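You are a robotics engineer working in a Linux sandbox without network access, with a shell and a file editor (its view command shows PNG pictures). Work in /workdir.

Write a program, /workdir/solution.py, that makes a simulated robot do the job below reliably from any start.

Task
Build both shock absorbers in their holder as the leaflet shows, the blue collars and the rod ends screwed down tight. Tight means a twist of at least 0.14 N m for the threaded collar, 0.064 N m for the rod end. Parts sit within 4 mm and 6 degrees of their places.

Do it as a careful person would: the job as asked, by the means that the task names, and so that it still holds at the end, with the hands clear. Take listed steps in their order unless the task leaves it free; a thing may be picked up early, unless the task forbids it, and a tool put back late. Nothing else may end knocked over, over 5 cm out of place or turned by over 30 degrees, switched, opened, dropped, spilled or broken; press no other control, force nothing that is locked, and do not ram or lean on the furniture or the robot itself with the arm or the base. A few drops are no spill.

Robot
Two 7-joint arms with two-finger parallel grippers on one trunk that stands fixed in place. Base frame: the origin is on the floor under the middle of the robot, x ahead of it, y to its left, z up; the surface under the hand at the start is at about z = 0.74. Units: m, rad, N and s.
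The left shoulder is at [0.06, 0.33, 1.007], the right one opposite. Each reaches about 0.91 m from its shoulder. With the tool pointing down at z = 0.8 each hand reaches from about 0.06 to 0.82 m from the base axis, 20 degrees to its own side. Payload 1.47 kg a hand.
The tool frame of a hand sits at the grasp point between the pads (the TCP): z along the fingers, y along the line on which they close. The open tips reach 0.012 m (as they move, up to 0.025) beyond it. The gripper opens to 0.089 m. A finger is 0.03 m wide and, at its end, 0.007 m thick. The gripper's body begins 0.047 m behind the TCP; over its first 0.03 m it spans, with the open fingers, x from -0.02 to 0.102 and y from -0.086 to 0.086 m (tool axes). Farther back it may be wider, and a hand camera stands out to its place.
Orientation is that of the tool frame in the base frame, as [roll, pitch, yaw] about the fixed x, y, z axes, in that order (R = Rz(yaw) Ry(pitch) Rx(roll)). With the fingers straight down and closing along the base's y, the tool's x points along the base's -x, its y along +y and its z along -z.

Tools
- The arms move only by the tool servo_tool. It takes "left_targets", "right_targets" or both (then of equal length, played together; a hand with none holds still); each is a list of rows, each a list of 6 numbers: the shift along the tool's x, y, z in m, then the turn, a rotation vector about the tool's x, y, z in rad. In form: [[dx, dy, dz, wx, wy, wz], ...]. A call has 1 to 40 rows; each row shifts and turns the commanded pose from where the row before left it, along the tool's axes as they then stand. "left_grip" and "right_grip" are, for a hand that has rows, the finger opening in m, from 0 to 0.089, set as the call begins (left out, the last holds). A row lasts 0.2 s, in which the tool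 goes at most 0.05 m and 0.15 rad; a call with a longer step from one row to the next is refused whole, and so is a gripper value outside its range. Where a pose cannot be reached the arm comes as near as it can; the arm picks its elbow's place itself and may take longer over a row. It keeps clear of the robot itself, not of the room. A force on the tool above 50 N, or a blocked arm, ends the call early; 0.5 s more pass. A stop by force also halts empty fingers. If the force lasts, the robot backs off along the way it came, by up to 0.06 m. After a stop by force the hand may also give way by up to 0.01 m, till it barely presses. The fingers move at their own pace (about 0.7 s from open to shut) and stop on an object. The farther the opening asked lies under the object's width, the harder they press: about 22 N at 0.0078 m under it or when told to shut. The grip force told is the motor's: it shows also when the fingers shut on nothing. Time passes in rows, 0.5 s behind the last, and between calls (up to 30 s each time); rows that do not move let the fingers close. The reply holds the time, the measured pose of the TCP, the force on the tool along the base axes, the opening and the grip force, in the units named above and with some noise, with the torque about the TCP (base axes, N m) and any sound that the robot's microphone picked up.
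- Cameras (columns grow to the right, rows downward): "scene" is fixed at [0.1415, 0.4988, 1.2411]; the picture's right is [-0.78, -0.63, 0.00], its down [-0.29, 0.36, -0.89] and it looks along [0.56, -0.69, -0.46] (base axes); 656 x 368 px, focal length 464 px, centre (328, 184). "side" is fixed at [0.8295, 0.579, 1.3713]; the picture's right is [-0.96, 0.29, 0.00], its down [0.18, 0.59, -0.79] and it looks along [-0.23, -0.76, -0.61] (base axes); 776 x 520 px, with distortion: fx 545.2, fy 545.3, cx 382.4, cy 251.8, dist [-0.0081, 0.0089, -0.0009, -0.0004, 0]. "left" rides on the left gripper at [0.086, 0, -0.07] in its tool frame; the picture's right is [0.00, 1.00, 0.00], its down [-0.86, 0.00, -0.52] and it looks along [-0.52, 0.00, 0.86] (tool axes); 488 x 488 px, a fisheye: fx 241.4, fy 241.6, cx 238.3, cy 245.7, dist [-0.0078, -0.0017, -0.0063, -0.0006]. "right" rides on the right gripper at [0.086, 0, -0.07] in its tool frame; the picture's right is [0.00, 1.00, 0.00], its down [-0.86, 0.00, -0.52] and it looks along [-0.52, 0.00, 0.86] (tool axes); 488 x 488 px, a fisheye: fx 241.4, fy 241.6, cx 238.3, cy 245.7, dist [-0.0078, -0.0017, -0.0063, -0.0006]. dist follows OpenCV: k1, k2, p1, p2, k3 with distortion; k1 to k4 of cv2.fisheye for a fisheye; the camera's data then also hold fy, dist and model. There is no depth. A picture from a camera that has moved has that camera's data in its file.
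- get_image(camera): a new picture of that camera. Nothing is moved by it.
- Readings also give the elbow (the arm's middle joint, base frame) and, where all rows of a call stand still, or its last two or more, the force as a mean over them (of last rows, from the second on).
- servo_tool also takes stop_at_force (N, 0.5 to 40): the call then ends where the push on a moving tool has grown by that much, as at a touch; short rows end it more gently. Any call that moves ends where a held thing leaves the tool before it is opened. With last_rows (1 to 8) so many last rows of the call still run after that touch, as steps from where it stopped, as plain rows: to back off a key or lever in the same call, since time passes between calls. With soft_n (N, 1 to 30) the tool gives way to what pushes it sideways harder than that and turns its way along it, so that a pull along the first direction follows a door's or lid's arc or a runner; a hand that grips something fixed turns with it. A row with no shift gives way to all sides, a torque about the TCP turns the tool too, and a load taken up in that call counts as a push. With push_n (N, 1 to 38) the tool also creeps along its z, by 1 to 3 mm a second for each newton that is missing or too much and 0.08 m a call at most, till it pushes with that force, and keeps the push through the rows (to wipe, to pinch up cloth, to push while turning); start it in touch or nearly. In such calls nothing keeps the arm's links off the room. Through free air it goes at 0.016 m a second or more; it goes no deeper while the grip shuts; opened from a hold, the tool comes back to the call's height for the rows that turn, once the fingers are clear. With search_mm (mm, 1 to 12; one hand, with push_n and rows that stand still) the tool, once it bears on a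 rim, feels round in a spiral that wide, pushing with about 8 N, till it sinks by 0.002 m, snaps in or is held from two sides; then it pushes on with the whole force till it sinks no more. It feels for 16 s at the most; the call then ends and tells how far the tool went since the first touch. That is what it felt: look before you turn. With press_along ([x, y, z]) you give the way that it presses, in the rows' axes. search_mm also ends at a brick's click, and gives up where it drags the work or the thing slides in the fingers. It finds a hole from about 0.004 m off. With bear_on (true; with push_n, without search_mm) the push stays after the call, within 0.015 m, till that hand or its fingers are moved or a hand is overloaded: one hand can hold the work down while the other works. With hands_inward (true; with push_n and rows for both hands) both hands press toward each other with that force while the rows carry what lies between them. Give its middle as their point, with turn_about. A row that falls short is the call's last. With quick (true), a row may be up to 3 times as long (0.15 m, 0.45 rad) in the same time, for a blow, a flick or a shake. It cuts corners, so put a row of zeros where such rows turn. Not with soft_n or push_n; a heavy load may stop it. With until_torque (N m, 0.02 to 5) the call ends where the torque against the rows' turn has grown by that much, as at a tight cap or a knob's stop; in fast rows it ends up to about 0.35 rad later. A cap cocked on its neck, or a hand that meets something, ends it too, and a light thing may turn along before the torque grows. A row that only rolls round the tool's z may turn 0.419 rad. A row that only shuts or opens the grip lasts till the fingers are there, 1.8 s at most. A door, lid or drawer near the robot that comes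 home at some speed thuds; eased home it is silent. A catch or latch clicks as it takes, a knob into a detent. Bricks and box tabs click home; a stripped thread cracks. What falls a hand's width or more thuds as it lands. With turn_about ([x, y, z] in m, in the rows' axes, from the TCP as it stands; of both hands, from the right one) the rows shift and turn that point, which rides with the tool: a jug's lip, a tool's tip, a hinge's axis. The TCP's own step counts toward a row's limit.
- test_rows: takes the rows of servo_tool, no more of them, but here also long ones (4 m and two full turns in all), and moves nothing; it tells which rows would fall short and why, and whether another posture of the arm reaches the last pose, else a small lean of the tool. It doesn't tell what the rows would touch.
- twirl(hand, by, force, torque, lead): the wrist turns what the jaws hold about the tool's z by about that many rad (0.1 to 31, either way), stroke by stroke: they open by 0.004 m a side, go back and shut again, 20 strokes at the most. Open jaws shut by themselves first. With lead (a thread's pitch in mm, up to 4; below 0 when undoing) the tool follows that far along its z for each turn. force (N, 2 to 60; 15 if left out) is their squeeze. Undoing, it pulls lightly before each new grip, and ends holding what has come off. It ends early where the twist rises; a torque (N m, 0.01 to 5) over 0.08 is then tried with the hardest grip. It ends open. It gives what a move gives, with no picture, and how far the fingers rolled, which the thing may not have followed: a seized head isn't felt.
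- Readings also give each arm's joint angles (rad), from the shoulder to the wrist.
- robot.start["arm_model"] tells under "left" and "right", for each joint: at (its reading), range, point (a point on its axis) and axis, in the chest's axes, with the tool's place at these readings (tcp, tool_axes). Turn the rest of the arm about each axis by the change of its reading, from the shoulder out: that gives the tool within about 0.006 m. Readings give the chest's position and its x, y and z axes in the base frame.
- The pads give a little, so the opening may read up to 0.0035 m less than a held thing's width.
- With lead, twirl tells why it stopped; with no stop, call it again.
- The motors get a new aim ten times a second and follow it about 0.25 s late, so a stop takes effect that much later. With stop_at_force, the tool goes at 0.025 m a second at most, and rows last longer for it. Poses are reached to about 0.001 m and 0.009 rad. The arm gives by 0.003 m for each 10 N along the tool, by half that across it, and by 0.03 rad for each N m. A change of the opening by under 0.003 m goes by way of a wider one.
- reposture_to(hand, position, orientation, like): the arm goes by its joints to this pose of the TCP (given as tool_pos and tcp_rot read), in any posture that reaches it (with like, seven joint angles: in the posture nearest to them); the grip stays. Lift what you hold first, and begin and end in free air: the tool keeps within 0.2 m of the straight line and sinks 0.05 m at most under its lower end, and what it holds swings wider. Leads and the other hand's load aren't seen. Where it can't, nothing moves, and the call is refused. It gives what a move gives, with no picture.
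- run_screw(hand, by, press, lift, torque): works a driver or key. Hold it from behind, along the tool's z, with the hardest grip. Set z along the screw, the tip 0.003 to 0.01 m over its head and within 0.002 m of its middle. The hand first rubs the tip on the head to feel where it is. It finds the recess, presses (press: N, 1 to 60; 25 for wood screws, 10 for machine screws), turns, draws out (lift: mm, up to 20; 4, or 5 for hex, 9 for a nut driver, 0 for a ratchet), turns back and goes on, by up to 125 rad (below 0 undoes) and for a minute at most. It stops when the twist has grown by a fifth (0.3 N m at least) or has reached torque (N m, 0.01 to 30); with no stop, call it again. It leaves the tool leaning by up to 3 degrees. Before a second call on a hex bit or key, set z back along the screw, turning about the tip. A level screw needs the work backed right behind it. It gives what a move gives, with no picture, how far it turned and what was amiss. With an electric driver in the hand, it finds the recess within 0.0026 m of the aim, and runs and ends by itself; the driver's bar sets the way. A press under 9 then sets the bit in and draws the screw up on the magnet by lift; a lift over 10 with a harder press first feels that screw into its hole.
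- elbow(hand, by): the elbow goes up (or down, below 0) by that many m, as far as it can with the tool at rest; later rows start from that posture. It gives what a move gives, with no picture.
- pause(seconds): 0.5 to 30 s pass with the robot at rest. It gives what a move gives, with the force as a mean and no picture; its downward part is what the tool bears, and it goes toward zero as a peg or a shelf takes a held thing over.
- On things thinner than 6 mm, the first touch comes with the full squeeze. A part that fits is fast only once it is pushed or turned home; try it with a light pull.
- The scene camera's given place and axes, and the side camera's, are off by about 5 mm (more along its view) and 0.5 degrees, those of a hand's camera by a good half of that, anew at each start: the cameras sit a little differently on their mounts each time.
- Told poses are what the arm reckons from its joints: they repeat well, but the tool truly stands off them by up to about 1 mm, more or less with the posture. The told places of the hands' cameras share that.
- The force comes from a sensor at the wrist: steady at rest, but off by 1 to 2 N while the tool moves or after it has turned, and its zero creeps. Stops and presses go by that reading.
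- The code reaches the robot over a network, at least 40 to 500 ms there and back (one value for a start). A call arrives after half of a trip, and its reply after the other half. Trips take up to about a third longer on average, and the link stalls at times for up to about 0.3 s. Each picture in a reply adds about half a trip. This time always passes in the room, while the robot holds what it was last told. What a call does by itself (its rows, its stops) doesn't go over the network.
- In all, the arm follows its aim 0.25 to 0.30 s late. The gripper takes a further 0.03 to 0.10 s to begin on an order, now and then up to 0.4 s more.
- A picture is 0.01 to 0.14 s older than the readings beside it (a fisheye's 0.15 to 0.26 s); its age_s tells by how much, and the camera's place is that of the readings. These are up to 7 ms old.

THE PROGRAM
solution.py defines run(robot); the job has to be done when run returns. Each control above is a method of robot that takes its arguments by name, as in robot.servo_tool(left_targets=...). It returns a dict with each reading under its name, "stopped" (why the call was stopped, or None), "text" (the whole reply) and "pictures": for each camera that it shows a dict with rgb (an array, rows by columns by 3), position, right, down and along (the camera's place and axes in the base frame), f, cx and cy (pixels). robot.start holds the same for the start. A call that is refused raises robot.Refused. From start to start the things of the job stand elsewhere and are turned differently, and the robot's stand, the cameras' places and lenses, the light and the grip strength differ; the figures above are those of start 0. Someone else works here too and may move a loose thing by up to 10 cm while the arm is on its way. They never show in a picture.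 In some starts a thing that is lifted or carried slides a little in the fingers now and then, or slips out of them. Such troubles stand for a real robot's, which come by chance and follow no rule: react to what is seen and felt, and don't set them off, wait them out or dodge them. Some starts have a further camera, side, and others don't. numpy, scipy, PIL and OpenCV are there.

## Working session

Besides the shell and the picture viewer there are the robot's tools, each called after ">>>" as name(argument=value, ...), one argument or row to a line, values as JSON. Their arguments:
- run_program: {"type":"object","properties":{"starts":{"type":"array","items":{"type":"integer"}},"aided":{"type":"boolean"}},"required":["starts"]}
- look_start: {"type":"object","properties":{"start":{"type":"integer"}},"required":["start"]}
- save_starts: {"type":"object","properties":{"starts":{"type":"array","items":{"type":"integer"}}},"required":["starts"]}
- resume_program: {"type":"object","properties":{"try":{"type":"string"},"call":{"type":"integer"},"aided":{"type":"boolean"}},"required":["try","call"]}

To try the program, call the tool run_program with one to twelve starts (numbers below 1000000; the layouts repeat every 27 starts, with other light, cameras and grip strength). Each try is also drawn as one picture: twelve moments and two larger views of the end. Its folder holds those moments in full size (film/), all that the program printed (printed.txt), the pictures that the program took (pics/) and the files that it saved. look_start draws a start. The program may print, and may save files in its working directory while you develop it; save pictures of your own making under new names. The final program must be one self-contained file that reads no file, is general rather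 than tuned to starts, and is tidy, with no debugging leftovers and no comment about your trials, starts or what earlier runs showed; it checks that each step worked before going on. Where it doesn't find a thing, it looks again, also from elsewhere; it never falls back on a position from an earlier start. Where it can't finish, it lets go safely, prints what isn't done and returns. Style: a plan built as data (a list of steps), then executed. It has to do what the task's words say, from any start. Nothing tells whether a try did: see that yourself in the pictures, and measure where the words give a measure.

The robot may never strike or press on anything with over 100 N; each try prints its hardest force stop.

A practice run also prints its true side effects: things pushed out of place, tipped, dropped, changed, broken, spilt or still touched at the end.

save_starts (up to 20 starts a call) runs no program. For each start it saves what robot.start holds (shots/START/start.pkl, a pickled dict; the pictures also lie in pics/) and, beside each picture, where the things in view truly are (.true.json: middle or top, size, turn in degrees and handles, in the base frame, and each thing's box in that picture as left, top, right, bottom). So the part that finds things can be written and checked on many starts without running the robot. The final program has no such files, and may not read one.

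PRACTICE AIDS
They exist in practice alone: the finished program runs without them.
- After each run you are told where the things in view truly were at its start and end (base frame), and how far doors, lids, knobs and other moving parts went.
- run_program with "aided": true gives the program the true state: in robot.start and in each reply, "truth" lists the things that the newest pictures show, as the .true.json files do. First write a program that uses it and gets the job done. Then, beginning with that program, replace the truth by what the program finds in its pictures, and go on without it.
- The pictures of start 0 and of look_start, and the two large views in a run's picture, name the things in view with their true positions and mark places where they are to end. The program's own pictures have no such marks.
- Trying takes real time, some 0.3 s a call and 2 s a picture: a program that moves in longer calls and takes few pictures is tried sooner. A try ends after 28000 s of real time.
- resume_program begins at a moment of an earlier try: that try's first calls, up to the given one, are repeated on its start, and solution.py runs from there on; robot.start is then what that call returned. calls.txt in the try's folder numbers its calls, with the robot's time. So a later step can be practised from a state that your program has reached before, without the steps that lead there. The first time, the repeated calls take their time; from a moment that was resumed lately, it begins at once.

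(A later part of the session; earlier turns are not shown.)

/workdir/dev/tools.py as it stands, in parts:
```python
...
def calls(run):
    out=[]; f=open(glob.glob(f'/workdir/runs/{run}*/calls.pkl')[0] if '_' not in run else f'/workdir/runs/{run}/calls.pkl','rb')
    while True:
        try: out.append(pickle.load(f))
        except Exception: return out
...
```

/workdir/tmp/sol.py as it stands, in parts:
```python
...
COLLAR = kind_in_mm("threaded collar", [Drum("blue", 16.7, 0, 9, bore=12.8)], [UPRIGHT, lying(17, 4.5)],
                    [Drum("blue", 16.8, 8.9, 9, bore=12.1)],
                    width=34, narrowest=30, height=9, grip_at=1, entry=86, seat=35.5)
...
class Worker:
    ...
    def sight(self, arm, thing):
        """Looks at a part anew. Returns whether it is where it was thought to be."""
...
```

>>> run_program(
  starts=[55,56,57,61,62,63,66,67,68,69,71,75],
  aided=true,
)

```text
start 55: the program ran to its end; ended at 1485 s after 724 calls; force stops 0; side effects: none; picture: runs/030_start55/film.png
truly, at the start (base frame, m): shock body middle [0.621, 0.073, 0.762], turned -91.0 degrees; preload spacer middle [0.71, -0.023, 0.744], turned 129.0 degrees; bump stop middle [0.606, 0.13, 0.746], turned 43.0 degrees; coil spring middle [0.567, 0.186, 0.777], turned 68.0 degrees; spring cup middle [0.658, 0.17, 0.746], turned -169.0 degrees; shock body middle [0.674, -0.186, 0.762], turned -90.0 degrees; preload spacer middle [0.644, -0.278, 0.744], turned 32.0 degrees; bump stop middle [0.557, -0.324, 0.746], turned 161.0 degrees; coil spring middle [0.62, -0.34, 0.777], turned 168.0 degrees; spring cup middle [0.501, -0.056, 0.746], turned -41.0 degrees; threaded collar middle [0.431, -0.017, 0.744], turned -178.0 degrees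; rod end middle [0.759, 0.158, 0.756], turned -66.0 degrees; threaded collar middle [0.577, -0.068, 0.744], turned -114.0 degrees; rod end middle [0.716, -0.129, 0.756], turned 146.0 degrees; shock rest middle [0.607, 0.073, 0.752], turned -91.0 degrees; shock rest middle [0.66, -0.186, 0.752], turned -90.0 degrees
truly, at the end (base frame, m): shock body middle [0.63, -0.018, 0.812], turned 86.0 degrees; preload spacer middle [0.63, -0.018, 0.784], turned -120.0 degrees; bump stop middle [0.63, -0.018, 0.839], turned -92.0 degrees; coil spring middle [0.51, 0.185, 0.756], turned 90.0 degrees; spring cup middle [0.658, 0.17, 0.746], turned -169.0 degrees; shock body middle [0.63, -0.102, 0.812], turned 85.0 degrees; preload spacer middle [0.63, -0.102, 0.784], turned 18.0 degrees; bump stop middle [0.63, -0.102, 0.839], turned -27.0 degrees; coil spring middle [0.631, -0.018, 0.826], turned -161.0 degrees; spring cup middle [0.501, -0.056, 0.746], turned -41.0 degrees; threaded collar middle [0.63, -0.018, 0.776], turned -91.0 degrees; rod end middle [0.759, 0.158, 0.756], turned -66.0 degrees; threaded collar middle [0.63, -0.102, 0.776], turned -100.0 degrees; rod end middle [0.716, -0.129, 0.756], turned 146.0 degrees; speed controller middle [0.58, 0.35, 0.75], turned -90.0 degrees; battery brace middle [0.7, 0.325, 0.746], turned 0.0 degrees
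Not done: fit the right coil spring, and the 7 steps after it.

start 56: the program ran to its end; ended at 1496 s after 898 calls; force stops 0; side effects: none; picture: runs/030_start56/film.png
truly, at the start (base frame, m): shock body middle [0.525, 0.011, 0.762], turned -117.0 degrees; preload spacer middle [0.73, -0.213, 0.744], turned 6.0 degrees; bump stop middle [0.538, -0.097, 0.746], turned -63.0 degrees; coil spring middle [0.728, 0.089, 0.777], turned 150.0 degrees; spring cup middle [0.582, 0.107, 0.746], turned -145.0 degrees; shock body middle [0.584, -0.28, 0.762], turned -83.0 degrees; preload spacer middle [0.642, -0.468, 0.744], turned 84.0 degrees; bump stop middle [0.805, -0.372, 0.746], turned 100.0 degrees; coil spring middle [0.528, -0.361, 0.777], turned 17.0 degrees; spring cup middle [0.699, -0.281, 0.746], turned -152.0 degrees; threaded collar middle [0.532, -0.148, 0.744], turned 39.0 degrees; rod end middle [0.529, 0.138, 0.756], turned -99.0 degrees; threaded collar middle [0.647, -0.393, 0.744], turned 49.0 degrees; rod end middle [0.592, -0.424, 0.756], turned 167.0 degrees; shock rest middle [0.57, -0.282, 0.752], turned -83.0 degrees; shock rest middle [0.512, 0.017, 0.752], turned -117.0 degrees
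truly, at the end (base frame, m): shock body middle [0.63, -0.068, 0.812], turned 86.0 degrees; preload spacer middle [0.63, -0.068, 0.784], turned 104.0 degrees; bump stop middle [0.63, -0.067, 0.839], turned 118.0 degrees; coil spring middle [0.63, -0.068, 0.826], turned -135.0 degrees; spring cup middle [0.519, -0.133, 0.746], turned -107.0 degrees; shock body middle [0.63, -0.152, 0.812], turned 85.0 degrees; preload spacer middle [0.63, -0.153, 0.784], turned 105.0 degrees; bump stop middle [0.63, -0.152, 0.839], turned -17.0 degrees; coil spring middle [0.63, -0.153, 0.826], turned -165.0 degrees; spring cup middle [0.699, -0.281, 0.746], turned -152.0 degrees; threaded collar middle [0.63, -0.068, 0.776], turned 73.0 degrees; rod end middle [0.529, 0.138, 0.756], turned -99.0 degrees; threaded collar middle [0.63, -0.152, 0.776], turned -136.0 degrees; rod end middle [0.592, -0.424, 0.756], turned 167.0 degrees; shock rest middle [0.57, -0.282, 0.752], turned -83.0 degrees
Not done: fit the left spring cup, and the 6 steps after it.

start 57: the program ran to its end; ended at 453 s after 262 calls; force stops 0; side effects: none; picture: runs/030_start57/film.png
truly, at the start (base frame, m): shock body middle [0.68, 0.053, 0.762], turned -112.0 degrees; preload spacer middle [0.576, -0.02, 0.744], turned 81.0 degrees; bump stop middle [0.503, -0.006, 0.746], turned -172.0 degrees; coil spring middle [0.576, 0.199, 0.777], turned 45.0 degrees; spring cup middle [0.75, -0.188, 0.746], turned 168.0 degrees; shock body middle [0.52, -0.193, 0.762], turned -115.0 degrees; preload spacer middle [0.533, -0.276, 0.744], turned 152.0 degrees; bump stop middle [0.693, -0.139, 0.746], turned -92.0 degrees; coil spring middle [0.742, -0.242, 0.777], turned -169.0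 degrees; spring cup middle [0.678, -0.26, 0.746], turned 133.0 degrees; threaded collar middle [0.728, -0.026, 0.744], turned 75.0 degrees; rod end middle [0.67, 0.236, 0.756], turned 168.0 degrees; threaded collar middle [0.563, -0.089, 0.744], turned -140.0 degrees; rod end middle [0.466, -0.026, 0.756], turned -65.0 degrees; shock rest middle [0.508, -0.187, 0.752], turned -115.0 degrees; shock rest middle [0.667, 0.059, 0.752], turned -112.0 degrees
truly, at the end (base frame, m): shock body middle [0.547, -0.027, 0.752], turned 121.0 degrees; preload spacer middle [0.583, -0.035, 0.744], turned 93.0 degrees; bump stop middle [0.53, -0.068, 0.746], turned -125.0 degrees; coil spring middle [0.576, 0.199, 0.777], turned 45.0 degrees; spring cup middle [0.49, -0.34, 0.746], turned 94.0 degrees; shock body middle [0.63, -0.101, 0.812], turned 94.0 degrees; preload spacer middle [0.533, -0.276, 0.744], turned 152.0 degrees; bump stop middle [0.693, -0.139, 0.746], turned -92.0 degrees; coil spring middle [0.742, -0.242, 0.777], turned -169.0 degrees; spring cup middle [0.678, -0.26, 0.746], turned 133.0 degrees; threaded collar middle [0.728, -0.026, 0.744], turned 75.0 degrees; rod end middle [0.67, 0.236, 0.756], turned 168.0 degrees; threaded collar middle [0.563, -0.089, 0.744], turned -140.0 degrees; rod end middle [0.428, -0.03, 0.746], turned 113.0 degrees; post collar middle [0.525, 0.405, 0.744], turned -90.0 degrees; narrow foam wheel middle [0.565, 0.455, 0.765], turned 0.0 degrees
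Not done: stand the left body, and the 17 steps after it.

start 61: the program ran to its end; ended at 1244 s after 532 calls; force stops 0; side effects: none; picture: runs/030_start61/film.png
truly, at the start (base frame, m): shock body middle [0.683, 0.006, 0.762], turned -106.0 degrees; preload spacer middle [0.532, -0.199, 0.744], turned -126.0 degrees; bump stop middle [0.802, 0.178, 0.746], turned 154.0 degrees; coil spring middle [0.478, -0.123, 0.777], turned -53.0 degrees; spring cup middle [0.705, -0.167, 0.746], turned -99.0 degrees; shock body middle [0.567, -0.333, 0.762], turned -86.0 degrees; preload spacer middle [0.725, -0.072, 0.744], turned 38.0 degrees; bump stop middle [0.682, -0.348, 0.746], turned -137.0 degrees; coil spring middle [0.542, -0.089, 0.777], turned -135.0 degrees; spring cup middle [0.683, -0.231, 0.746], turned -161.0 degrees; threaded collar middle [0.54, 0.152, 0.744], turned 115.0 degrees; rod end middle [0.542, 0.071, 0.756], turned -40.0 degrees; threaded collar middle [0.751, -0.492, 0.744], turned -143.0 degrees; rod end middle [0.758, -0.125, 0.756], turned 153.0 degrees; shock rest middle [0.553, -0.334, 0.752], turned -86.0 degrees; shock rest middle [0.669, 0.01, 0.752], turned -106.0 degrees
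truly, at the end (base frame, m): shock body middle [0.63, -0.118, 0.812], turned 85.0 degrees; preload spacer middle [0.532, -0.199, 0.744], turned -126.0 degrees; bump stop middle [0.802, 0.178, 0.746], turned 154.0 degrees; coil spring middle [0.478, -0.123, 0.777], turned -53.0 degrees; spring cup middle [0.552, -0.059, 0.746], turned 92.0 degrees; shock body middle [0.63, -0.202, 0.812], turned 87.0 degrees; preload spacer middle [0.725, -0.072, 0.744], turned 38.0 degrees; bump stop middle [0.682, -0.348, 0.746], turned -137.0 degrees; coil spring middle [0.492, -0.078, 0.755], turned -110.0 degrees; spring cup middle [0.683, -0.231, 0.746], turned -161.0 degrees; threaded collar middle [0.63, -0.118, 0.776], turned 155.0 degrees; rod end middle [0.542, 0.071, 0.756], turned -40.0 degrees; threaded collar middle [0.629, -0.202, 0.775], turned 123.0 degrees; rod end middle [0.489, 0.001, 0.756], turned -36.0 degrees; narrow foam wheel middle [0.565, 0.355, 0.765], turned 0.0 degrees; post collar middle [0.525, 0.305, 0.744], turned -90.0 degrees
Not done: tighten the right collar, and the 13 steps after it.

start 62: the program ran to its end; ended at 1887 s after 844 calls; force stops 1, the hardest at 50 N; side effects: none; picture: runs/030_start62/film.png
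truly, at the start (base frame, m): shock body middle [0.627, 0.014, 0.762], turned -107.0 degrees; preload spacer middle [0.728, -0.223, 0.744], turned -131.0 degrees; bump stop middle [0.701, -0.09, 0.746], turned 38.0 degrees; coil spring middle [0.446, -0.025, 0.777], turned 57.0 degrees; spring cup middle [0.642, 0.115, 0.746], turned 78.0 degrees; shock body middle [0.663, -0.336, 0.762], turned -88.0 degrees; preload spacer middle [0.546, -0.251, 0.744], turned 48.0 degrees; bump stop middle [0.686, -0.44, 0.746], turned 101.0 degrees; coil spring middle [0.521, -0.505, 0.777], turned -106.0 degrees; spring cup middle [0.458, -0.312, 0.746], turned 83.0 degrees; threaded collar middle [0.458, -0.162, 0.744], turned 149.0 degrees; rod end middle [0.696, 0.09, 0.756], turned 120.0 degrees; threaded collar middle [0.534, -0.179, 0.744], turned -34.0 degrees; rod end middle [0.719, -0.132, 0.756], turned 75.0 degrees; shock rest middle [0.614, 0.018, 0.752], turned -107.0 degrees; speed controller middle [0.58, 0.25, 0.75], turned -90.0 degrees
truly, at the end (base frame, m): shock body middle [0.63, -0.118, 0.812], turned 88.0 degrees; preload spacer middle [0.63, -0.117, 0.784], turned 97.0 degrees; bump stop middle [0.63, -0.118, 0.839], turned 27.0 degrees; coil spring middle [0.63, -0.117, 0.826], turned 120.0 degrees; spring cup middle [0.63, -0.118, 0.865], turned 74.0 degrees; shock body middle [0.63, -0.202, 0.812], turned 88.0 degrees; preload spacer middle [0.63, -0.202, 0.784], turned -54.0 degrees; bump stop middle [0.63, -0.202, 0.839], turned -36.0 degrees; coil spring middle [0.629, -0.201, 0.826], turned 86.0 degrees; spring cup middle [0.63, -0.202, 0.865], turned -126.0 degrees; threaded collar middle [0.63, -0.118, 0.776], turned 41.0 degrees;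 rod end middle [0.63, -0.118, 0.888], turned -60.0 degrees; threaded collar middle [0.63, -0.202, 0.776], turned -13.0 degrees; rod end middle [0.63, -0.202, 0.888], turned 108.0 degrees; narrow foam wheel middle [0.565, 0.355, 0.765], turned 0.0 degrees; post collar middle [0.525, 0.305, 0.744], turned -90.0 degrees
Both shock absorbers are built.

start 63: the program ran to its end; ended at 418 s after 259 calls; force stops 0; side effects: coilover cup on the floor; picture: runs/030_start63/film.png
truly, at the start (base frame, m): shock body middle [0.629, 0.086, 0.762], turned -86.0 degrees; preload spacer middle [0.711, 0.01, 0.744], turned 122.0 degrees; bump stop middle [0.824, 0.237, 0.746], turned -49.0 degrees; coil spring middle [0.506, 0.174, 0.777], turned -90.0 degrees; spring cup middle [0.47, -0.014, 0.746], turned -23.0 degrees; shock body middle [0.624, -0.195, 0.762], turned -90.0 degrees; preload spacer middle [0.598, -0.376, 0.744], turned -55.0 degrees; bump stop middle [0.547, -0.145, 0.746], turned 44.0 degrees; coil spring middle [0.737, -0.053, 0.777], turned 49.0 degrees; spring cup middle [0.486, -0.142, 0.746], turned -35.0 degrees; threaded collar middle [0.535, -0.079, 0.744], turned 102.0 degrees; rod end middle [0.61, 0.222, 0.756], turned -86.0 degrees; threaded collar middle [0.567, -0.016, 0.744], turned -172.0 degrees; rod end middle [0.494, -0.25, 0.756], turned -155.0 degrees; shock rest middle [0.615, 0.085, 0.752], turned -86.0 degrees; speed controller middle [0.58, 0.35, 0.75], turned -90.0 degrees
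truly, at the end (base frame, m): shock body middle [0.528, -0.003, 0.752], turned -80.0 degrees; preload spacer middle [0.711, 0.01, 0.744], turned 122.0 degrees; bump stop middle [0.824, 0.237, 0.746], turned -49.0 degrees; coil spring middle [0.506, 0.174, 0.777], turned -89.0 degrees; spring cup middle [0.198, -0.473, 0.006], turned 106.0 degrees; shock body middle [0.63, -0.102, 0.812], turned 95.0 degrees; preload spacer middle [0.598, -0.376, 0.744], turned -55.0 degrees; bump stop middle [0.547, -0.145, 0.746], turned 44.0 degrees; coil spring middle [0.755, -0.104, 0.756], turned 19.0 degrees; spring cup middle [0.486, -0.142, 0.746], turned -35.0 degrees; threaded collar middle [0.535, -0.079, 0.744], turned 102.0 degrees; rod end middle [0.61, 0.222, 0.756], turned -86.0 degrees; threaded collar middle [0.567, -0.016, 0.744], turned -173.0 degrees; rod end middle [0.494, -0.25, 0.756], turned -155.0 degrees; post collar middle [0.525, 0.405, 0.744], turned -90.0 degrees; narrow foam wheel middle [0.565, 0.455, 0.765], turned 0.0 degrees
Not done: stand the left body, and the 17 steps after it.

start 66: the program ran to its end; ended at 2552 s after 1179 calls; force stops 2, the hardest at 50 N; side effects: none; picture: runs/030_start66/film.png
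truly, at the start (base frame, m): shock body middle [0.514, 0.072, 0.762], turned -96.0 degrees; preload spacer middle [0.536, 0.208, 0.744], turned -177.0 degrees; bump stop middle [0.533, 0.131, 0.746], turned 84.0 degrees; coil spring middle [0.633, 0.197, 0.777], turned -6.0 degrees; spring cup middle [0.541, -0.117, 0.746], turned -36.0 degrees; shock body middle [0.57, -0.179, 0.762], turned -87.0 degrees; preload spacer middle [0.662, -0.272, 0.744], turned -113.0 degrees; bump stop middle [0.669, -0.193, 0.746], turned 14.0 degrees; coil spring middle [0.701, 0.001, 0.777], turned 147.0 degrees; spring cup middle [0.697, -0.093, 0.746], turned 110.0 degrees; threaded collar middle [0.664, 0.281, 0.744], turned 86.0 degrees; rod end middle [0.611, 0.243, 0.756], turned -130.0 degrees; threaded collar middle [0.591, -0.361, 0.744], turned 54.0 degrees; rod end middle [0.604, -0.074, 0.76], turned -175.0 degrees; shock rest middle [0.556, -0.18, 0.752], turned -87.0 degrees; shock rest middle [0.5, 0.073, 0.752], turned -96.0 degrees
truly, at the end (base frame, m): shock body middle [0.63, -0.018, 0.812], turned -92.0 degrees; preload spacer middle [0.63, -0.018, 0.784], turned -89.0 degrees; bump stop middle [0.63, -0.018, 0.839], turned 87.0 degrees; coil spring middle [0.63, -0.017, 0.826], turned 11.0 degrees; spring cup middle [0.63, -0.018, 0.865], turned 137.0 degrees; shock body middle [0.63, -0.102, 0.812], turned 88.0 degrees; preload spacer middle [0.63, -0.101, 0.784], turned 139.0 degrees; bump stop middle [0.63, -0.102, 0.839], turned -108.0 degrees; coil spring middle [0.63, -0.101, 0.826], turned 131.0 degrees; spring cup middle [0.63, -0.101, 0.865], turned -90.0 degrees; threaded collar middle [0.63, -0.018, 0.776], turned -164.0 degrees; rod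 end middle [0.63, -0.018, 0.888], turned 67.0 degrees; threaded collar middle [0.63, -0.102, 0.776], turned -61.0 degrees; rod end middle [0.63, -0.102, 0.888], turned 127.0 degrees; post collar middle [0.525, 0.405, 0.744], turned -90.0 degrees; narrow foam wheel middle [0.565, 0.455, 0.765], turned 0.0 degrees
Both shock absorbers are built.

start 67: the program ran to its end; ended at 1146 s after 621 calls; force stops 0; side effects: none; picture: runs/030_start67/film.png
truly, at the start (base frame, m): shock body middle [0.531, 0.044, 0.762], turned -69.0 degrees; preload spacer middle [0.724, 0.138, 0.744], turned 102.0 degrees; bump stop middle [0.828, 0.302, 0.746], turned 163.0 degrees; coil spring middle [0.668, 0.194, 0.777], turned 112.0 degrees; spring cup middle [0.612, 0.212, 0.746], turned -168.0 degrees; shock body middle [0.601, -0.196, 0.762], turned -104.0 degrees; preload spacer middle [0.731, -0.042, 0.744], turned -95.0 degrees; bump stop middle [0.607, -0.336, 0.746], turned 9.0 degrees; coil spring middle [0.569, -0.382, 0.777], turned 51.0 degrees; spring cup middle [0.451, -0.21, 0.746], turned -96.0 degrees; threaded collar middle [0.868, 0.245, 0.744], turned 162.0 degrees; rod end middle [0.519, 0.181, 0.756], turned -97.0 degrees; threaded collar middle [0.687, 0.058, 0.744], turned -74.0 degrees; rod end middle [0.697, -0.212, 0.756], turned 8.0 degrees; racing car chassis middle [0.626, 0.66, 0.792], turned -90.0 degrees; shock rest middle [0.587, -0.192, 0.752], turned -104.0 degrees
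truly, at the end (base frame, m): shock body middle [0.63, -0.018, 0.812], turned 86.0 degrees; preload spacer middle [0.63, -0.018, 0.784], turned -164.0 degrees; bump stop middle [0.63, -0.018, 0.839], turned 118.0 degrees; coil spring middle [0.668, 0.194, 0.777], turned 112.0 degrees; spring cup middle [0.612, 0.212, 0.746], turned -168.0 degrees; shock body middle [0.63, -0.102, 0.812], turned 86.0 degrees; preload spacer middle [0.63, -0.102, 0.784], turned -109.0 degrees; bump stop middle [0.53, -0.1, 0.748], turned -112.0 degrees; coil spring middle [0.569, -0.382, 0.777], turned 51.0 degrees; spring cup middle [0.451, -0.21, 0.746], turned -96.0 degrees; threaded collar middle [0.63, -0.018, 0.776], turned -108.0 degrees; rod end middle [0.519, 0.181, 0.756], turned -97.0 degrees; threaded collar middle [0.63, -0.102, 0.776], turned 41.0 degrees; rod end middle [0.697, -0.212, 0.756], turned 8.0 degrees; post collar middle [0.525, 0.405, 0.744], turned -90.0 degrees; narrow foam wheel middle [0.565, 0.455, 0.765], turned 0.0 degrees
Not done: fit the right bump stop, and the 9 steps after it.

start 68: the program ran to its end; ended at 1515 s after 791 calls; force stops 0; side effects: none; picture: runs/030_start68/film.png
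truly, at the start (base frame, m): shock body middle [0.637, 0.076, 0.762], turned -81.0 degrees; preload spacer middle [0.729, -0.076, 0.744], turned -67.0 degrees; bump stop middle [0.84, 0.269, 0.746], turned -138.0 degrees; coil spring middle [0.635, 0.173, 0.777], turned -61.0 degrees; spring cup middle [0.565, -0.076, 0.746], turned -178.0 degrees; shock body middle [0.637, -0.235, 0.762], turned -77.0 degrees; preload spacer middle [0.536, -0.325, 0.744], turned 6.0 degrees; bump stop middle [0.557, -0.154, 0.746], turned -108.0 degrees; coil spring middle [0.7, 0.016, 0.777], turned -90.0 degrees; spring cup middle [0.661, -0.389, 0.746], turned -34.0 degrees; threaded collar middle [0.563, 0.154, 0.744], turned 52.0 degrees; rod end middle [0.701, 0.156, 0.756], turned 77.0 degrees; threaded collar middle [0.436, -0.304, 0.744], turned 113.0 degrees; rod end middle [0.62, -0.166, 0.756], turned -80.0 degrees; shock rest middle [0.623, 0.074, 0.752], turned -81.0 degrees; speed controller middle [0.58, 0.35, 0.75], turned -90.0 degrees
truly, at the end (base frame, m): shock body middle [0.63, -0.018, 0.812], turned 89.0 degrees; preload spacer middle [0.631, -0.018, 0.784], turned 15.0 degrees; bump stop middle [0.63, -0.018, 0.839], turned 177.0 degrees; coil spring middle [0.631, -0.019, 0.826], turned -19.0 degrees; spring cup middle [0.565, -0.076, 0.746], turned -178.0 degrees; shock body middle [0.63, -0.102, 0.812], turned 85.0 degrees; preload spacer middle [0.63, -0.102, 0.784], turned -143.0 degrees; bump stop middle [0.63, -0.102, 0.839], turned 80.0 degrees; coil spring middle [0.511, 0.063, 0.756], turned -90.0 degrees; spring cup middle [0.661, -0.389, 0.746], turned -34.0 degrees; threaded collar middle [0.63, -0.018, 0.776], turned 99.0 degrees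; rod end middle [0.685, 0.123, 0.746], turned 134.0 degrees; threaded collar middle [0.63, -0.102, 0.776], turned -41.0 degrees; rod end middle [0.489, -0.121, 0.756], turned 121.0 degrees; post collar middle [0.525, 0.405, 0.744], turned -90.0 degrees; narrow foam wheel middle [0.565, 0.455, 0.765], turned 0.0 degrees
Not done: fit the right coil spring, and the 7 steps after it.

start 69: the program ran to its end; ended at 1534 s after 871 calls; force stops 1, the hardest at 50 N; side effects: none; picture: runs/030_start69/film.png
truly, at the start (base frame, m): shock body middle [0.546, 0.098, 0.762], turned -80.0 degrees; preload spacer middle [0.8, 0.224, 0.744], turned 43.0 degrees; bump stop middle [0.646, 0.16, 0.746], turned 173.0 degrees; coil spring middle [0.686, 0.068, 0.777], turned 173.0 degrees; spring cup middle [0.753, 0.059, 0.746], turned -5.0 degrees; shock body middle [0.528, -0.178, 0.762], turned -103.0 degrees; preload spacer middle [0.474, -0.09, 0.744], turned -110.0 degrees; bump stop middle [0.688, -0.274, 0.746], turned -73.0 degrees; coil spring middle [0.732, -0.028, 0.777], turned -81.0 degrees; spring cup middle [0.574, -0.369, 0.746], turned -52.0 degrees; threaded collar middle [0.627, 0.221, 0.744], turned -58.0 degrees; rod end middle [0.562, -0.056, 0.756], turned -22.0 degrees; threaded collar middle [0.743, -0.201, 0.744], turned 8.0 degrees; rod end middle [0.733, -0.13, 0.756], turned -4.0 degrees; shock rest middle [0.514, -0.175, 0.752], turned -103.0 degrees; shock rest middle [0.532, 0.096, 0.752], turned -80.0 degrees
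truly, at the end (base frame, m): shock body middle [0.63, -0.018, 0.812], turned -95.0 degrees; preload spacer middle [0.63, -0.018, 0.784], turned -77.0 degrees; bump stop middle [0.63, -0.018, 0.839], turned -136.0 degrees; coil spring middle [0.631, -0.018, 0.826], turned -152.0 degrees; spring cup middle [0.711, 0.09, 0.746], turned -66.0 degrees; shock body middle [0.63, -0.102, 0.812], turned 85.0 degrees; preload spacer middle [0.63, -0.102, 0.784], turned -17.0 degrees; bump stop middle [0.63, -0.102, 0.839], turned 168.0 degrees; coil spring middle [0.462, -0.384, 0.756], turned -10.0 degrees; spring cup middle [0.574, -0.369, 0.746], turned -52.0 degrees; threaded collar middle [0.63, -0.018, 0.776], turned -41.0 degrees; rod end middle [0.562, -0.056, 0.756], turned -22.0 degrees; threaded collar middle [0.63, -0.102, 0.776], turned 20.0 degrees; rod end middle [0.733, -0.13, 0.756], turned -4.0 degrees; post collar middle [0.525, 0.405, 0.744], turned -90.0 degrees; narrow foam wheel middle [0.565, 0.455, 0.765], turned 0.0 degrees
Not done: fit the right coil spring, and the 7 steps after it.

start 71: the program ran to its end; ended at 1546 s after 672 calls; force stops 0; side effects: none; picture: runs/030_start71/film.png
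truly, at the start (base frame, m): shock body middle [0.56, 0.092, 0.762], turned -88.0 degrees; preload spacer middle [0.827, 0.282, 0.744], turned 42.0 degrees; bump stop middle [0.679, 0.073, 0.746], turned -27.0 degrees; coil spring middle [0.717, 0.281, 0.777], turned 78.0 degrees; spring cup middle [0.568, 0.003, 0.746], turned 145.0 degrees; shock body middle [0.627, -0.187, 0.762], turned -90.0 degrees; preload spacer middle [0.442, -0.218, 0.744], turned -35.0 degrees; bump stop middle [0.537, -0.14, 0.746], turned 89.0 degrees; coil spring middle [0.681, 0.118, 0.777], turned -15.0 degrees; spring cup middle [0.614, -0.267, 0.746], turned 177.0 degrees; threaded collar middle [0.681, 0.205, 0.744], turned 126.0 degrees; rod end middle [0.446, 0.073, 0.756], turned 148.0 degrees; threaded collar middle [0.719, -0.103, 0.744], turned 101.0 degrees; rod end middle [0.495, -0.12, 0.756], turned 121.0 degrees; shock rest middle [0.546, 0.092, 0.752], turned -88.0 degrees; speed controller middle [0.58, 0.35, 0.75], turned -90.0 degrees
truly, at the end (base frame, m): shock body middle [0.63, -0.018, 0.812], turned 85.0 degrees; preload spacer middle [0.827, 0.282, 0.744], turned 42.0 degrees; bump stop middle [0.549, 0.182, 0.746], turned -144.0 degrees; coil spring middle [0.717, 0.281, 0.777], turned 78.0 degrees; spring cup middle [0.568, 0.003, 0.746], turned 145.0 degrees; shock body middle [0.63, -0.102, 0.812], turned 87.0 degrees; preload spacer middle [0.442, -0.218, 0.744], turned -35.0 degrees; bump stop middle [0.537, -0.14, 0.746], turned 89.0 degrees; coil spring middle [0.681, 0.118, 0.777], turned -15.0 degrees; spring cup middle [0.614, -0.267, 0.746], turned 177.0 degrees; threaded collar middle [0.63, -0.018, 0.776], turned -156.0 degrees; rod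 end middle [0.446, 0.073, 0.756], turned 148.0 degrees; threaded collar middle [0.629, -0.102, 0.775], turned -6.0 degrees; rod end middle [0.495, -0.12, 0.756], turned 121.0 degrees; post collar middle [0.525, 0.405, 0.744], turned -90.0 degrees; narrow foam wheel middle [0.565, 0.455, 0.765], turned 0.0 degrees
Not done: tighten the right collar, and the 13 steps after it.

start 75: the program ran to its end; ended at 986 s after 455 calls; force stops 0; side effects: none; picture: runs/030_start75/film.png
truly, at the start (base frame, m): shock body middle [0.632, 0.011, 0.762], turned -65.0 degrees; preload spacer middle [0.465, -0.024, 0.744], turned 119.0 degrees; bump stop middle [0.559, -0.065, 0.746], turned -32.0 degrees; coil spring middle [0.573, 0.214, 0.777], turned -142.0 degrees; spring cup middle [0.505, -0.118, 0.746], turned 118.0 degrees; shock body middle [0.643, -0.233, 0.762], turned -81.0 degrees; preload spacer middle [0.727, -0.115, 0.744], turned -41.0 degrees; bump stop middle [0.619, -0.467, 0.746], turned 2.0 degrees; coil spring middle [0.711, -0.175, 0.777], turned 178.0 degrees; spring cup middle [0.534, -0.267, 0.746], turned 84.0 degrees; threaded collar middle [0.735, -0.023, 0.744], turned 92.0 degrees; rod end middle [0.643, -0.125, 0.76], turned 142.0 degrees; threaded collar middle [0.54, -0.444, 0.744], turned 27.0 degrees; rod end middle [0.642, -0.396, 0.756], turned 68.0 degrees; shock rest middle [0.63, -0.235, 0.752], turned -81.0 degrees; shock rest middle [0.62, 0.005, 0.752], turned -65.0 degrees
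truly, at the end (base frame, m): shock body middle [0.63, -0.068, 0.812], turned 85.0 degrees; preload spacer middle [0.63, -0.067, 0.784], turned 106.0 degrees; bump stop middle [0.63, -0.068, 0.839], turned -137.0 degrees; coil spring middle [0.63, -0.068, 0.826], turned -113.0 degrees; spring cup middle [0.505, -0.118, 0.746], turned 118.0 degrees; shock body middle [0.63, -0.152, 0.812], turned 85.0 degrees; preload spacer middle [0.631, -0.152, 0.784], turned 169.0 degrees; bump stop middle [0.63, -0.152, 0.839], turned -178.0 degrees; coil spring middle [0.763, -0.099, 0.756], turned -6.0 degrees; spring cup middle [0.534, -0.267, 0.746], turned 84.0 degrees; threaded collar middle [0.63, -0.068, 0.776], turned 77.0 degrees; rod end middle [0.449, -0.209, 0.756], turned -39.0 degrees; threaded collar middle [0.63, -0.152, 0.776], turned -125.0 degrees; rod end middle [0.642, -0.396, 0.756], turned 68.0 degrees; speed controller middle [0.58, 0.3, 0.75], turned -90.0 degrees; shock rest middle [0.63, -0.235, 0.752], turned -81.0 degrees
Not done: fit the right coil spring, and the 7 steps after it.
```

```bash
cd /workdir; cat > dr <<'E'
#!/bin/bash
for d in runs/$1*; do echo "== ${d#runs/}"; grep -nE "^# (DROP|FOUND|PRINT|Trace)" $d/calls.log | grep -v "slipped out\|Not done\|Both" | sed -E 's/# //; s/ z\[[^]]*\] yaw[-0-9.]*//; s/(threaded|preload|coil|shock) //g; s/spring cup/cup/g; s/ stop//g; s/\.[0-9]([],])/\1/g; s/, /,/g; s/PRINT [^:]*:/!/; s/ true yaw[-0-9.]*//; s/^[0-9]*:(!|FOUND)/\1/; s/(DROP.*) \[.*/\n\1/' | uniq -c | sed -E 's/^ *1 //; s/^ *([0-9]+) /\1x/' | tr '\n' '|' | sed 's/||/\n/g'; echo; done
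E
chmod +x dr; ./dr 030
```

```text
== 030_start55
140:|DROP collar 0.038|FOUND collar [428,-11,740] 0.76 err[-0,0,0] tilt0|393:|DROP spacer 0.059|FOUND spacer [708,-21,740] 0.74 err[-0,0,0] tilt0|474:|DROP spacer 0.027|FOUND spacer [644,-279,740] 0.79 err[-1,-0,0] tilt0|579:|DROP bump 0.055|FOUND bump [557,-325,740] 0.82 err[-0,-1,0] tilt0|652:|DROP spring 0.067|FOUND spring [621,-343,740] 0.72 err[1,-3,0] tilt0|! the spring is no longer where it was|FOUND spring [626,121,755] 0.53 err[-0,0,-0] tilt90|! the spring is no longer where it was|FOUND spring [471,185,755] 0.51 err[-1,0,-0] tilt90|! the spring is no longer where it was|3x! no spring was found|
== 030_start56
349:|DROP spacer 0.039|FOUND spacer [731,-217,740] 0.75 err[0,-0,0] tilt0|429:|DROP spacer 0.022|FOUND spacer [636,-467,740] 0.78 err[1,-0,0] tilt0|558:|DROP spring 0.036|FOUND spring [727,89,740] 0.8 err[0,0,0] tilt0|637:|DROP spring 0.052|FOUND spring [446,-166,755] 0.72 err[0,0,-0] tilt90|! the spring is no longer where it was|FOUND spring [445,-168,755] 0.6 err[-0,-1,-0] tilt90|736:|DROP cup 0.081|FOUND cup [592,2,740] 0.59 err[0,-4,0] tilt180|5x! the cup did not go down|
== 030_start57
78:|DROP body 0.087|FOUND body [442,-173,762] 0.77 err[1,0,2] tilt95|169:|DROP body 0.078|FOUND body [583,97,762] 0.68 err[0,1,-1] tilt80|! the body is no longer where it was|FOUND body [583,97,762] 0.68 err[0,1,-1] tilt80|4x! the body does not keep still|2x! the other hand missed the body|
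== 030_start61
63:|DROP spring 0.082|FOUND spring [476,-121,740] 0.77 err[-1,1,0] tilt0|319:|DROP collar 0.075|FOUND collar [791,-465,740] 0.77 err[-1,0,0] tilt180|! the collar did not get tight|! the fingers missed the collar|! the collar did not get tight|
== 030_start62
242:|DROP collar 0.075|FOUND collar [534,-179,740] 0.77 err[1,0,0] tilt0|413:|DROP spacer 0.037|FOUND spacer [561,-240,740] 0.82 err[0,1,0] tilt0|515:|DROP bump 0.087|FOUND bump [682,-427,740] 0.76 err[0,1,0] tilt0|620:|DROP spring 0.029|FOUND spring [521,-504,740] 0.5 err[0,0,0] tilt0|696:|DROP cup 0.077|FOUND cup [645,115,740] 0.82 err[0,-0,0] tilt0|767:|DROP cup 0.032|FOUND cup [416,-298,740] 0.74 err[3,0,0] tilt180|FOUND cup [418,-292,740] 0.75 err[3,0,0] tilt180|FOUND cup [429,-340,740] 0.69 err[1,0,0] tilt0|911:|DROP rod end 0.033|FOUND rod end [695,90,740] 0.76 err[-0,0,0] tilt0|1001:|DROP rod end 0.094|FOUND rod end [720,-132,740] 0.67 err[0,-0,0] tilt0|
== 030_start63
67:|DROP spring 0.099|FOUND spring [502,161,755] 0.57 err[2,24,-21] tilt0|100:|DROP body 0.049|FOUND body [542,-198,762] 0.71 err[2,0,2] tilt94|188:|DROP body 0.059|FOUND body [528,57,762] 0.67 err[0,0,-2] tilt78|7x! the other hand missed the body|
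== 030_start66
128:|DROP body 0.07|FOUND body [424,90,753] 0.64 err[0,-0,-11] tilt78|3x! the body did not go into its socket|470:|DROP collar 0.057|FOUND collar [654,278,740] 0.74 err[-1,1,0] tilt0|644:|DROP collar 0.079|FOUND collar [551,-339,740] 0.76 err[1,0,0] tilt0|788:|DROP spacer 0.058|FOUND spacer [544,215,740] 0.77 err[-1,1,0] tilt0|866:|DROP spacer 0.027|FOUND spacer [665,-272,740] 0.78 err[0,1,0] tilt0|967:|DROP bump 0.057|FOUND bump [660,-212,740] 0.85 err[0,1,0] tilt0|1096:|DROP cup 0.079|FOUND cup [555,-54,740] 0.77 err[-0,-0,0] tilt0|! the cup is no longer where it was|FOUND cup [689,-93,740] 0.59 err[1,-3,0] tilt0|1194:|DROP cup 0.021|FOUND cup [689,-92,740] 0.58 err[0,-2,0] tilt0|1268:|DROP rod end 0.073|FOUND rod end [609,243,740] 0.75 err[-0,0,0] tilt0|1354:|DROP rod end 0.081|FOUND rod end [548,-64,746] 0.51 err[-0,0,0] tilt98|
== 030_start67
64:|DROP spacer 0.03|FOUND spacer [724,139,740] 0.78 err[1,0,0] tilt0|191:|DROP collar 0.027|FOUND collar [870,248,740] 0.77 err[1,0,0] tilt0|536:|DROP bump 0.05|FOUND bump [628,-340,740] 0.82 err[1,-1,-2] tilt90|! the fingers missed the bump|! the bump sits badly in the fingers|3x! the bump did not go on|
== 030_start68
63:|DROP spring 0.088|FOUND spring [634,171,740] 0.68 err[-0,-1,0] tilt0|2x! the fingers missed the rod end|! the rod end is no longer where it was|FOUND rod end [673,110,746] 0.73 err[-0,-1,0] tilt98|232:|DROP collar 0.069|FOUND collar [562,157,740] 0.74 err[0,-0,0] tilt0|494:|DROP spacer 0.045|FOUND spacer [723,-81,740] 0.76 err[0,0,0] tilt0|630:|DROP bump 0.028|FOUND bump [558,-155,740] 0.85 err[0,-0,0] tilt0|703:|DROP spring 0.037|FOUND spring [635,169,740] 0.69 err[-0,-1,0] tilt0|! the spring is no longer where it was|FOUND spring [676,60,755] 0.55 err[0,-0,-0] tilt90|! the spring is no longer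 where it was|FOUND spring [472,64,755] 0.54 err[-0,0,-0] tilt90|! the spring is no longer where it was|FOUND spring [472,64,755] 0.54 err[-1,0,-0] tilt90|! the spring is no longer where it was|FOUND spring [472,64,755] 0.54 err[-1,0,-0] tilt90|! the spring is no longer where it was|FOUND spring [472,63,755] 0.52 err[-1,0,-0] tilt90|! the spring is no longer where it was|
== 030_start69
64:|DROP spring 0.062|FOUND spring [776,49,755] 0.63 err[1,3,-0] tilt90|165:|DROP body 0.055|FOUND body [446,97,753] 0.66 err[0,-0,-12] tilt76|2x! the body did not go into its socket|652:|DROP spacer 0.094|FOUND spacer [506,-115,740] 0.78 err[0,0,0] tilt180|730:|DROP bump 0.021|FOUND bump [625,155,740] 0.83 err[0,0,0] tilt0|829:|DROP spring 0.058|FOUND spring [403,197,755] 0.72 err[-2,1,-0] tilt90|! the spring is no longer where it was|FOUND spring [467,154,755] 0.68 err[-1,-0,-0] tilt90|! the spring is no longer where it was|FOUND spring [468,154,755] 0.69 err[-0,-0,-0] tilt90|956:|DROP spring 0.081|FOUND spring [468,-346,755] 0.58 err[0,0,-0] tilt90|! the spring is no longer where it was|FOUND spring [468,-347,755] 0.63 err[0,-0,-0] tilt90|! the spring is no longer where it was|FOUND spring [468,-348,755] 0.64 err[0,-1,-0] tilt90|! the spring is no longer where it was|FOUND spring [468,-344,755] 0.54 err[0,2,-0] tilt90|! the spring is no longer where it was|FOUND spring [468,-348,755] 0.62 err[0,-1,-0] tilt90|! the spring is no longer where it was|
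== 030_start71
64:|DROP bump 0.062|FOUND bump [671,74,740] 0.81 err[0,2,0] tilt0|189:|DROP collar 0.067|FOUND collar [681,212,740] 0.52 err[0,4,0] tilt0|344:|DROP collar 0.073|FOUND collar [772,-99,740] 0.71 err[0,0,0] tilt180|3x! the collar did not get tight|
== 030_start75
64:|DROP spring 0.032|FOUND spring [767,-60,755] 0.59 err[0,0,-0] tilt90|400:|DROP spacer 0.053|FOUND spacer [465,-17,740] 0.79 err[-0,-0,0] tilt0|6x! there is no room to grip the spring|
```

```bash
cd /workdir
W=150 ./lg 030_start68 108 140 | grep -v "repos\|PIC\|identify"; echo; W=150 ./lg 030_start68 725 745 | grep -v "PIC\|identify"; echo;  W=150 ./lg 030_start55 672 692 | grep -v "PIC\|identify"
```

```text
78 l n=1 grip=0.031 p[724.0,146.4,774.4] az-75.3 l19.9 F[0.2,-0.2,0.1] w30.7/0.1
# PRINT make room: the fingers missed the rod end
79 l n=17 p[723.9,146.8,940.1] az-75.3 l19.9 F[0.0,0.1,-0.3] w30.7/0.1
81 l n=1 grip=0.031 p[724.1,146.4,823.4] az-75.3 l20.1 F[0.3,0.2,-0.2] w30.7/0.1
# PRINT make room: the rod end is no longer where it was
83 l n=12 p[724.4,146.5,940.4] az-75.4 l20.1 F[0.1,-0.1,-0.3] w30.7/0.1
85 l n=1 grip=0.0 p[460.0,159.6,920.1] az-70.0 l20.2 F[0.0,0.1,0.1] w0.0/22.7
# FOUND rod end [673.0, 110.0, 746.3] z[0.725, 0.688, 0.0] yaw0.0 0.73 err[-0.0, -1.7, 0.3] true yaw134.0 tilt98
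99 r n=1 grip=0.031 p[619.4,-168.9,823.2] az-87.0 l20.1 F[0.8,-0.6,0.3] w30.7/0.1
# sight rod end True [619.9, -167.3, 740.0] z[0.0, 0.0, 1.0] yaw9.0 err[-0.1, -1.3, 0.5] true yaw-80.0 tilt0
101 r n=2 p[619.6,-169.3,809.5] az-96.1 l20.0 F[0.7,-0.4,0.4] w30.7/0.1
102 r n=9 saf=4 p[619.6,-169.5,774.3] az-96.1 l20.1 F[-0.2,-0.1,0.2] w30.7/0.1
103 r n=1 grip=0.0 p[619.8,-169.3,774.5] az-96.1 l20.1 F[0.0,0.0,0.1] w12.7/27.7

# FOUND coil spring [635.1, 169.0, 740.0] z[0.0, 0.0, 1.0] yaw0.0 0.69 err[-0.9, -1.0, 0.5] true yaw-64.0 tilt0
579 repos l  p[634.4,171.7,860.5] az105.0 l0.2 F[0.2,0.1,0.8] w0.0/22.9
580 l n=1 grip=0.0436 p[634.5,171.5,860.6] az104.9 l0.2 F[0.1,-0.2,0.9] w43.2/0.1
# fit 0.60 moved [ 0.7 -0.7  0. ] [0. 0. 0.]
# sight coil spring True [635.2, 170.9, 740.0] z[0.0, 0.0, 1.0] yaw0.0 err[-0.8, 0.9, 0.5] true yaw-64.0 tilt0
582 l n=1 p[635.4,171.0,847.3] az104.9 l0.3 F[-0.1,-0.1,0.7] w43.2/0.0
583 l n=9 saf=4 p[635.3,170.8,812.0] az104.9 l0.2 F[0.1,0.2,-0.1] w43.2/0.1
584 l n=1 grip=0.0 p[635.4,170.8,812.4] az104.9 l0.2 F[0.3,0.0,0.2] w32.0/27.9
585 l n=7 p[635.2,170.7,912.6] az104.9 l0.1 F[0.2,0.0,-0.5] w32.0/28.0
586 repos l  p[510.5,180.5,882.6] az-74.9 l0.2 F[-0.1,0.1,-0.3] w32.0/27.8
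587 l n=4 p[510.1,180.1,831.8] az-74.9 l0.2 F[0.3,0.0,-0.3] w32.0/27.6
588 l n=13 saf=3 p[510.4,180.0,812.5] az-74.9 l0.2 F[-0.1,0.1,0.6] w32.0/28.0 STOP row 12: the force on the tool changed by as much as was asked
589 l n=1 grip=0.044 p[510.3,180.0,812.5] az-74.9 l0.2 F[-0.1,0.2,-0.2] w43.7/0.0
590 l n=6 p[509.5,180.0,890.5] az-74.9 l0.2 F[-0.4,0.4,0.1] w43.7/0.0
591 repos l  p[503.8,173.6,864.8] az44.9 l39.8 F[0.1,0.2,-0.9] w43.7/0.1
592 l n=1 grip=0.0436 p[503.8,173.8,864.7] az44.9 l39.8 F[0.0,0.2,-0.6] w43.7/0.0
# fit 0.84 moved [0.  0.7 0. ] [0. 0. 0.]

# FOUND coil spring [621.2, -343.5, 740.0] z[0.0, 0.0, 1.0] yaw0.0 0.72 err[1.2, -3.5, 0.5] true yaw168.0 tilt0
534 repos l  p[379.6,360.0,1019.4] az0.2 l0.0 F[-1.0,-2.7,-2.4] w0.0/22.9
535 repos r  p[617.7,-332.3,864.5] az-70.1 l40.0 F[0.5,0.8,0.4] w27.6/0.1
536 r n=1 grip=0.0436 p[617.5,-332.5,864.2] az-70.1 l39.9 F[0.2,1.0,0.0] w43.6/0.1
# fit 0.86 moved [-0.1  0.6  0. ] [0. 0. 0.]
# sight coil spring True [620.2, -339.8, 740.0] z[0.0, 0.0, 1.0] yaw0.0 err[0.2, 0.2, 0.5] true yaw168.0 tilt0
538 r n=1 p[617.5,-331.0,851.1] az-70.1 l39.9 F[0.5,0.6,0.1] w43.6/0.0
539 r n=9 saf=4 p[617.5,-331.2,817.1] az-70.1 l39.9 F[-0.4,0.1,0.0] w43.6/0.0
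540 r n=1 grip=0.0 p[617.4,-331.2,817.2] az-70.2 l39.9 F[-0.3,0.0,0.0] w30.8/27.3
541 r n=14 p[617.0,-331.3,1022.7] az-70.1 l39.9 F[0.5,-0.1,-0.4] w30.8/28.5
542 repos r  p[603.5,4.6,970.5] az-40.4 l39.9 F[0.0,-0.8,-0.1] w30.8/27.1
# fit 0.84 moved [-0.6  0.  -0. ] [0.1 0.2 0. ]
# hold coil spring [609.8, -1.2, 893.3] z[0.004, -0.001, 1.0] yaw29.7 err[-0.0, -0.2, -0.2] true yaw-161.0 tilt0
# fit 1.00 moved [ 0.8 -1.3  0. ] [0. 0. 0.]
544 r n=3 p[623.7,-12.8,961.9] az-40.0 l39.9 F[0.9,-0.2,-0.6] w30.8/28.0
# axis off [ 0.8 -1.3]
```

```bash
cd /workdir && W=150 ./lg 030_start68 92 107 | grep -v "PIC\|identify"; echo; W=150 ./lg 030_start68 765 775 | grep -v "identify"; echo;  W=150 ./lg 030_start55 700 712 | grep -v "identify"; cat tmp/trk.py
```

```text
65 l n=4 saf=4 p[701.4,152.9,790.2] az-42.2 l0.2 F[0.2,-0.2,0.5] w30.7/0.0
66 l n=1 grip=0.0 p[703.2,152.3,797.3] az-42.2 l0.5 F[-1.0,-0.3,8.0] w0.0/22.1
67 l n=1 grip=0.031 p[702.9,152.3,797.4] az-42.2 l0.5 F[0.1,0.1,0.1] w30.7/0.0
# PRINT make room: the fingers missed the rod end
68 l n=15 p[701.6,153.1,939.0] az-42.2 l0.2 F[0.0,0.0,-0.5] w30.7/0.0
69 repos l  p[701.5,153.1,820.7] az-57.0 l0.1 F[0.2,0.1,-0.2] w30.7/0.1
70 l n=1 grip=0.031 p[701.5,153.0,819.6] az-57.0 l0.1 F[0.1,0.5,0.0] w30.7/0.1
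# sight rod end False [724.8, 145.5, 740.0] z[0.0, 0.0, 1.0] yaw144.8 err[-0.2, -16.5, 10.5] true yaw134.0 tilt98
72 repos l  p[725.8,143.5,824.1] az-65.4 l20.0 F[-0.1,0.4,-0.3] w30.7/0.0
73 l n=1 grip=0.031 p[725.8,143.3,823.5] az-65.3 l20.0 F[0.0,0.3,-0.3] w30.7/0.1
# sight rod end True [723.5, 148.5, 740.0] z[0.0, 0.0, 1.0] yaw134.6 err[-1.5, -13.5, 10.5] true yaw134.0 tilt98
75 l n=2 p[724.2,146.4,809.4] az-75.3 l19.9 F[-0.3,0.1,0.0] w30.7/0.2
76 l n=9 saf=4 p[724.0,146.4,774.4] az-75.3 l19.9 F[-0.1,0.1,-0.3] w30.7/0.0
77 l n=1 grip=0.0 p[724.0,146.4,774.4] az-75.3 l19.9 F[-0.2,0.3,-0.1] w0.0/22.8

604 l n=2 p[630.8,-9.1,911.6] az-90.2 l40.5 F[-0.1,-0.1,-0.4] w32.0/27.6
605 l n=14 saf=3 p[630.7,-9.5,893.3] az-90.2 l40.5 F[0.2,0.1,-0.4] w32.0/28.2
606 l n=14 saf=3 p[631.0,-9.5,864.8] az-90.2 l40.5 F[-0.4,0.0,0.3] w32.0/28.1 STOP row 14: the force on the tool changed by as much as was asked
607 l n=1 grip=0.044 p[631.0,-9.5,864.7] az-90.2 l40.5 F[-0.2,0.0,0.0] w43.7/0.1
608 l n=4 p[630.8,-9.2,919.6] az-90.2 l40.5 F[-0.2,0.1,-0.3] w43.7/0.2
# ===== fit the right coil spring (after call 608)
609 repos l  p[634.9,169.0,860.2] az-165.1 l0.4 F[0.9,-0.2,0.5] w43.7/0.2
610 l n=1 grip=0.0436 p[634.9,168.9,860.4] az-165.0 l0.3 F[1.0,-0.1,0.2] w43.7/0.1
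611 PIC left
# fit 0.00 moved [0. 0. 0.] [0. 0. 0.]
# PRINT fit the right coil spring: the coil spring is no longer where it was

549 r n=14 saf=3 p[624.1,-11.8,865.2] az-39.9 l39.9 F[0.3,-0.3,0.2] w30.8/28.3 STOP row 14: the force on the tool changed by as much as was asked
550 r n=1 grip=0.0428 p[624.2,-11.8,865.2] az-39.9 l39.9 F[0.1,-0.2,-0.2] w43.2/0.1
551 r n=4 p[623.6,-11.9,919.8] az-39.9 l39.9 F[0.2,0.1,-0.2] w43.2/0.0
# ===== fit the right coil spring (after call 551)
552 repos r  p[621.3,-343.2,970.4] az-165.2 l0.1 F[-1.2,-0.9,-0.7] w43.2/0.1
553 r n=8 grip=0.0436 p[621.5,-343.6,860.3] az-165.1 l0.2 F[-2.0,-0.4,-0.3] w43.2/0.0
554 PIC right
# fit 0.00 moved [0. 0. 0.] [0. 0. 0.]
# PRINT fit the right coil spring: the coil spring is no longer where it was
555 l n=1 grip=0.012 p[379.9,359.9,1019.6] az0.1 l0.0 F[-1.2,-2.5,-2.6] w12.0/0.1
556 r n=8 p[620.9,-343.5,940.3] az-165.1 l0.1 F[-2.1,-0.3,-0.7] w43.2/0.0
557 repos r  p[460.3,-279.0,919.7] az70.1 l20.1 F[-0.2,-0.7,-0.2] w43.2/0.1
558 r n=1 grip=0.0 p[460.3,-279.0,919.7] az70.0 l20.1 F[-0.1,-0.4,-0.4] w0.0/22.4
from tools import *
import os,re
S=lib(); globals().update({k:v for k,v in vars(S).items() if not k.startswith('__')})
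np.set_printoptions(suppress=True,linewidth=170,precision=2); T=[]
for run in sorted(os.listdir('runs')):
    if run[:3]!=sys.argv[1]: continue
    C=calls(run)
    for i,(n,k,r) in enumerate(C):
        if n=='get_image' and C[i-1][1].get('stop_at_force')==3:
            h=k['camera']; j=max(j for j in range(i) if C[j][0]=='reposture_to'); P=lambda r:frame(r[h+'_tool_pos'],Rotation.from_euler('xyz',r[h+'_tcp_rot']).as_matrix())
            aim=P(C[j][2]); ask=frame(C[j][1]['position'],Rotation.from_euler('xyz',C[j][1]['orientation']).as_matrix()); o=[]; pt=[-0.015,0,0.025]
            d0=(apply(aim,pt)-apply(ask,pt))[:2]/MM
            for n2,k2,r2 in C[j+1:]:
                if n2!='servo_tool': continue
                for w in k2[h+'_targets']: aim=aim@frame(w[:3],turn(w[3:]))
                o.append((apply(P(r2),pt)-apply(aim,pt))[:2]/MM)
                if len(k2[h+'_targets'])>=13 and k2.get('stop_at_force')==3: break
            T.append(np.r_[d0,np.ravel(o[-4:]),bool(r2['stopped'])])
T=np.array(T); print('repos-ask | over tip | fast down | nudge0 | slow down | fail'); print(T[T[:,-1]>0]); print(T[T[:,-1]==0][:14]); print(T.mean(0),T.std(0),sep='\n')
ok=np.abs(T[:,2:10]).max(1)<1.5
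for a in (0,2,4,6): print(a,np.std(T[ok,8:10]-T[ok,a:a+2]),np.polyfit(T[ok,a:a+2].ravel(),T[ok,8:10].ravel(),1))
print(np.std(T[ok,8:10]),ok.sum(),len(T))
```

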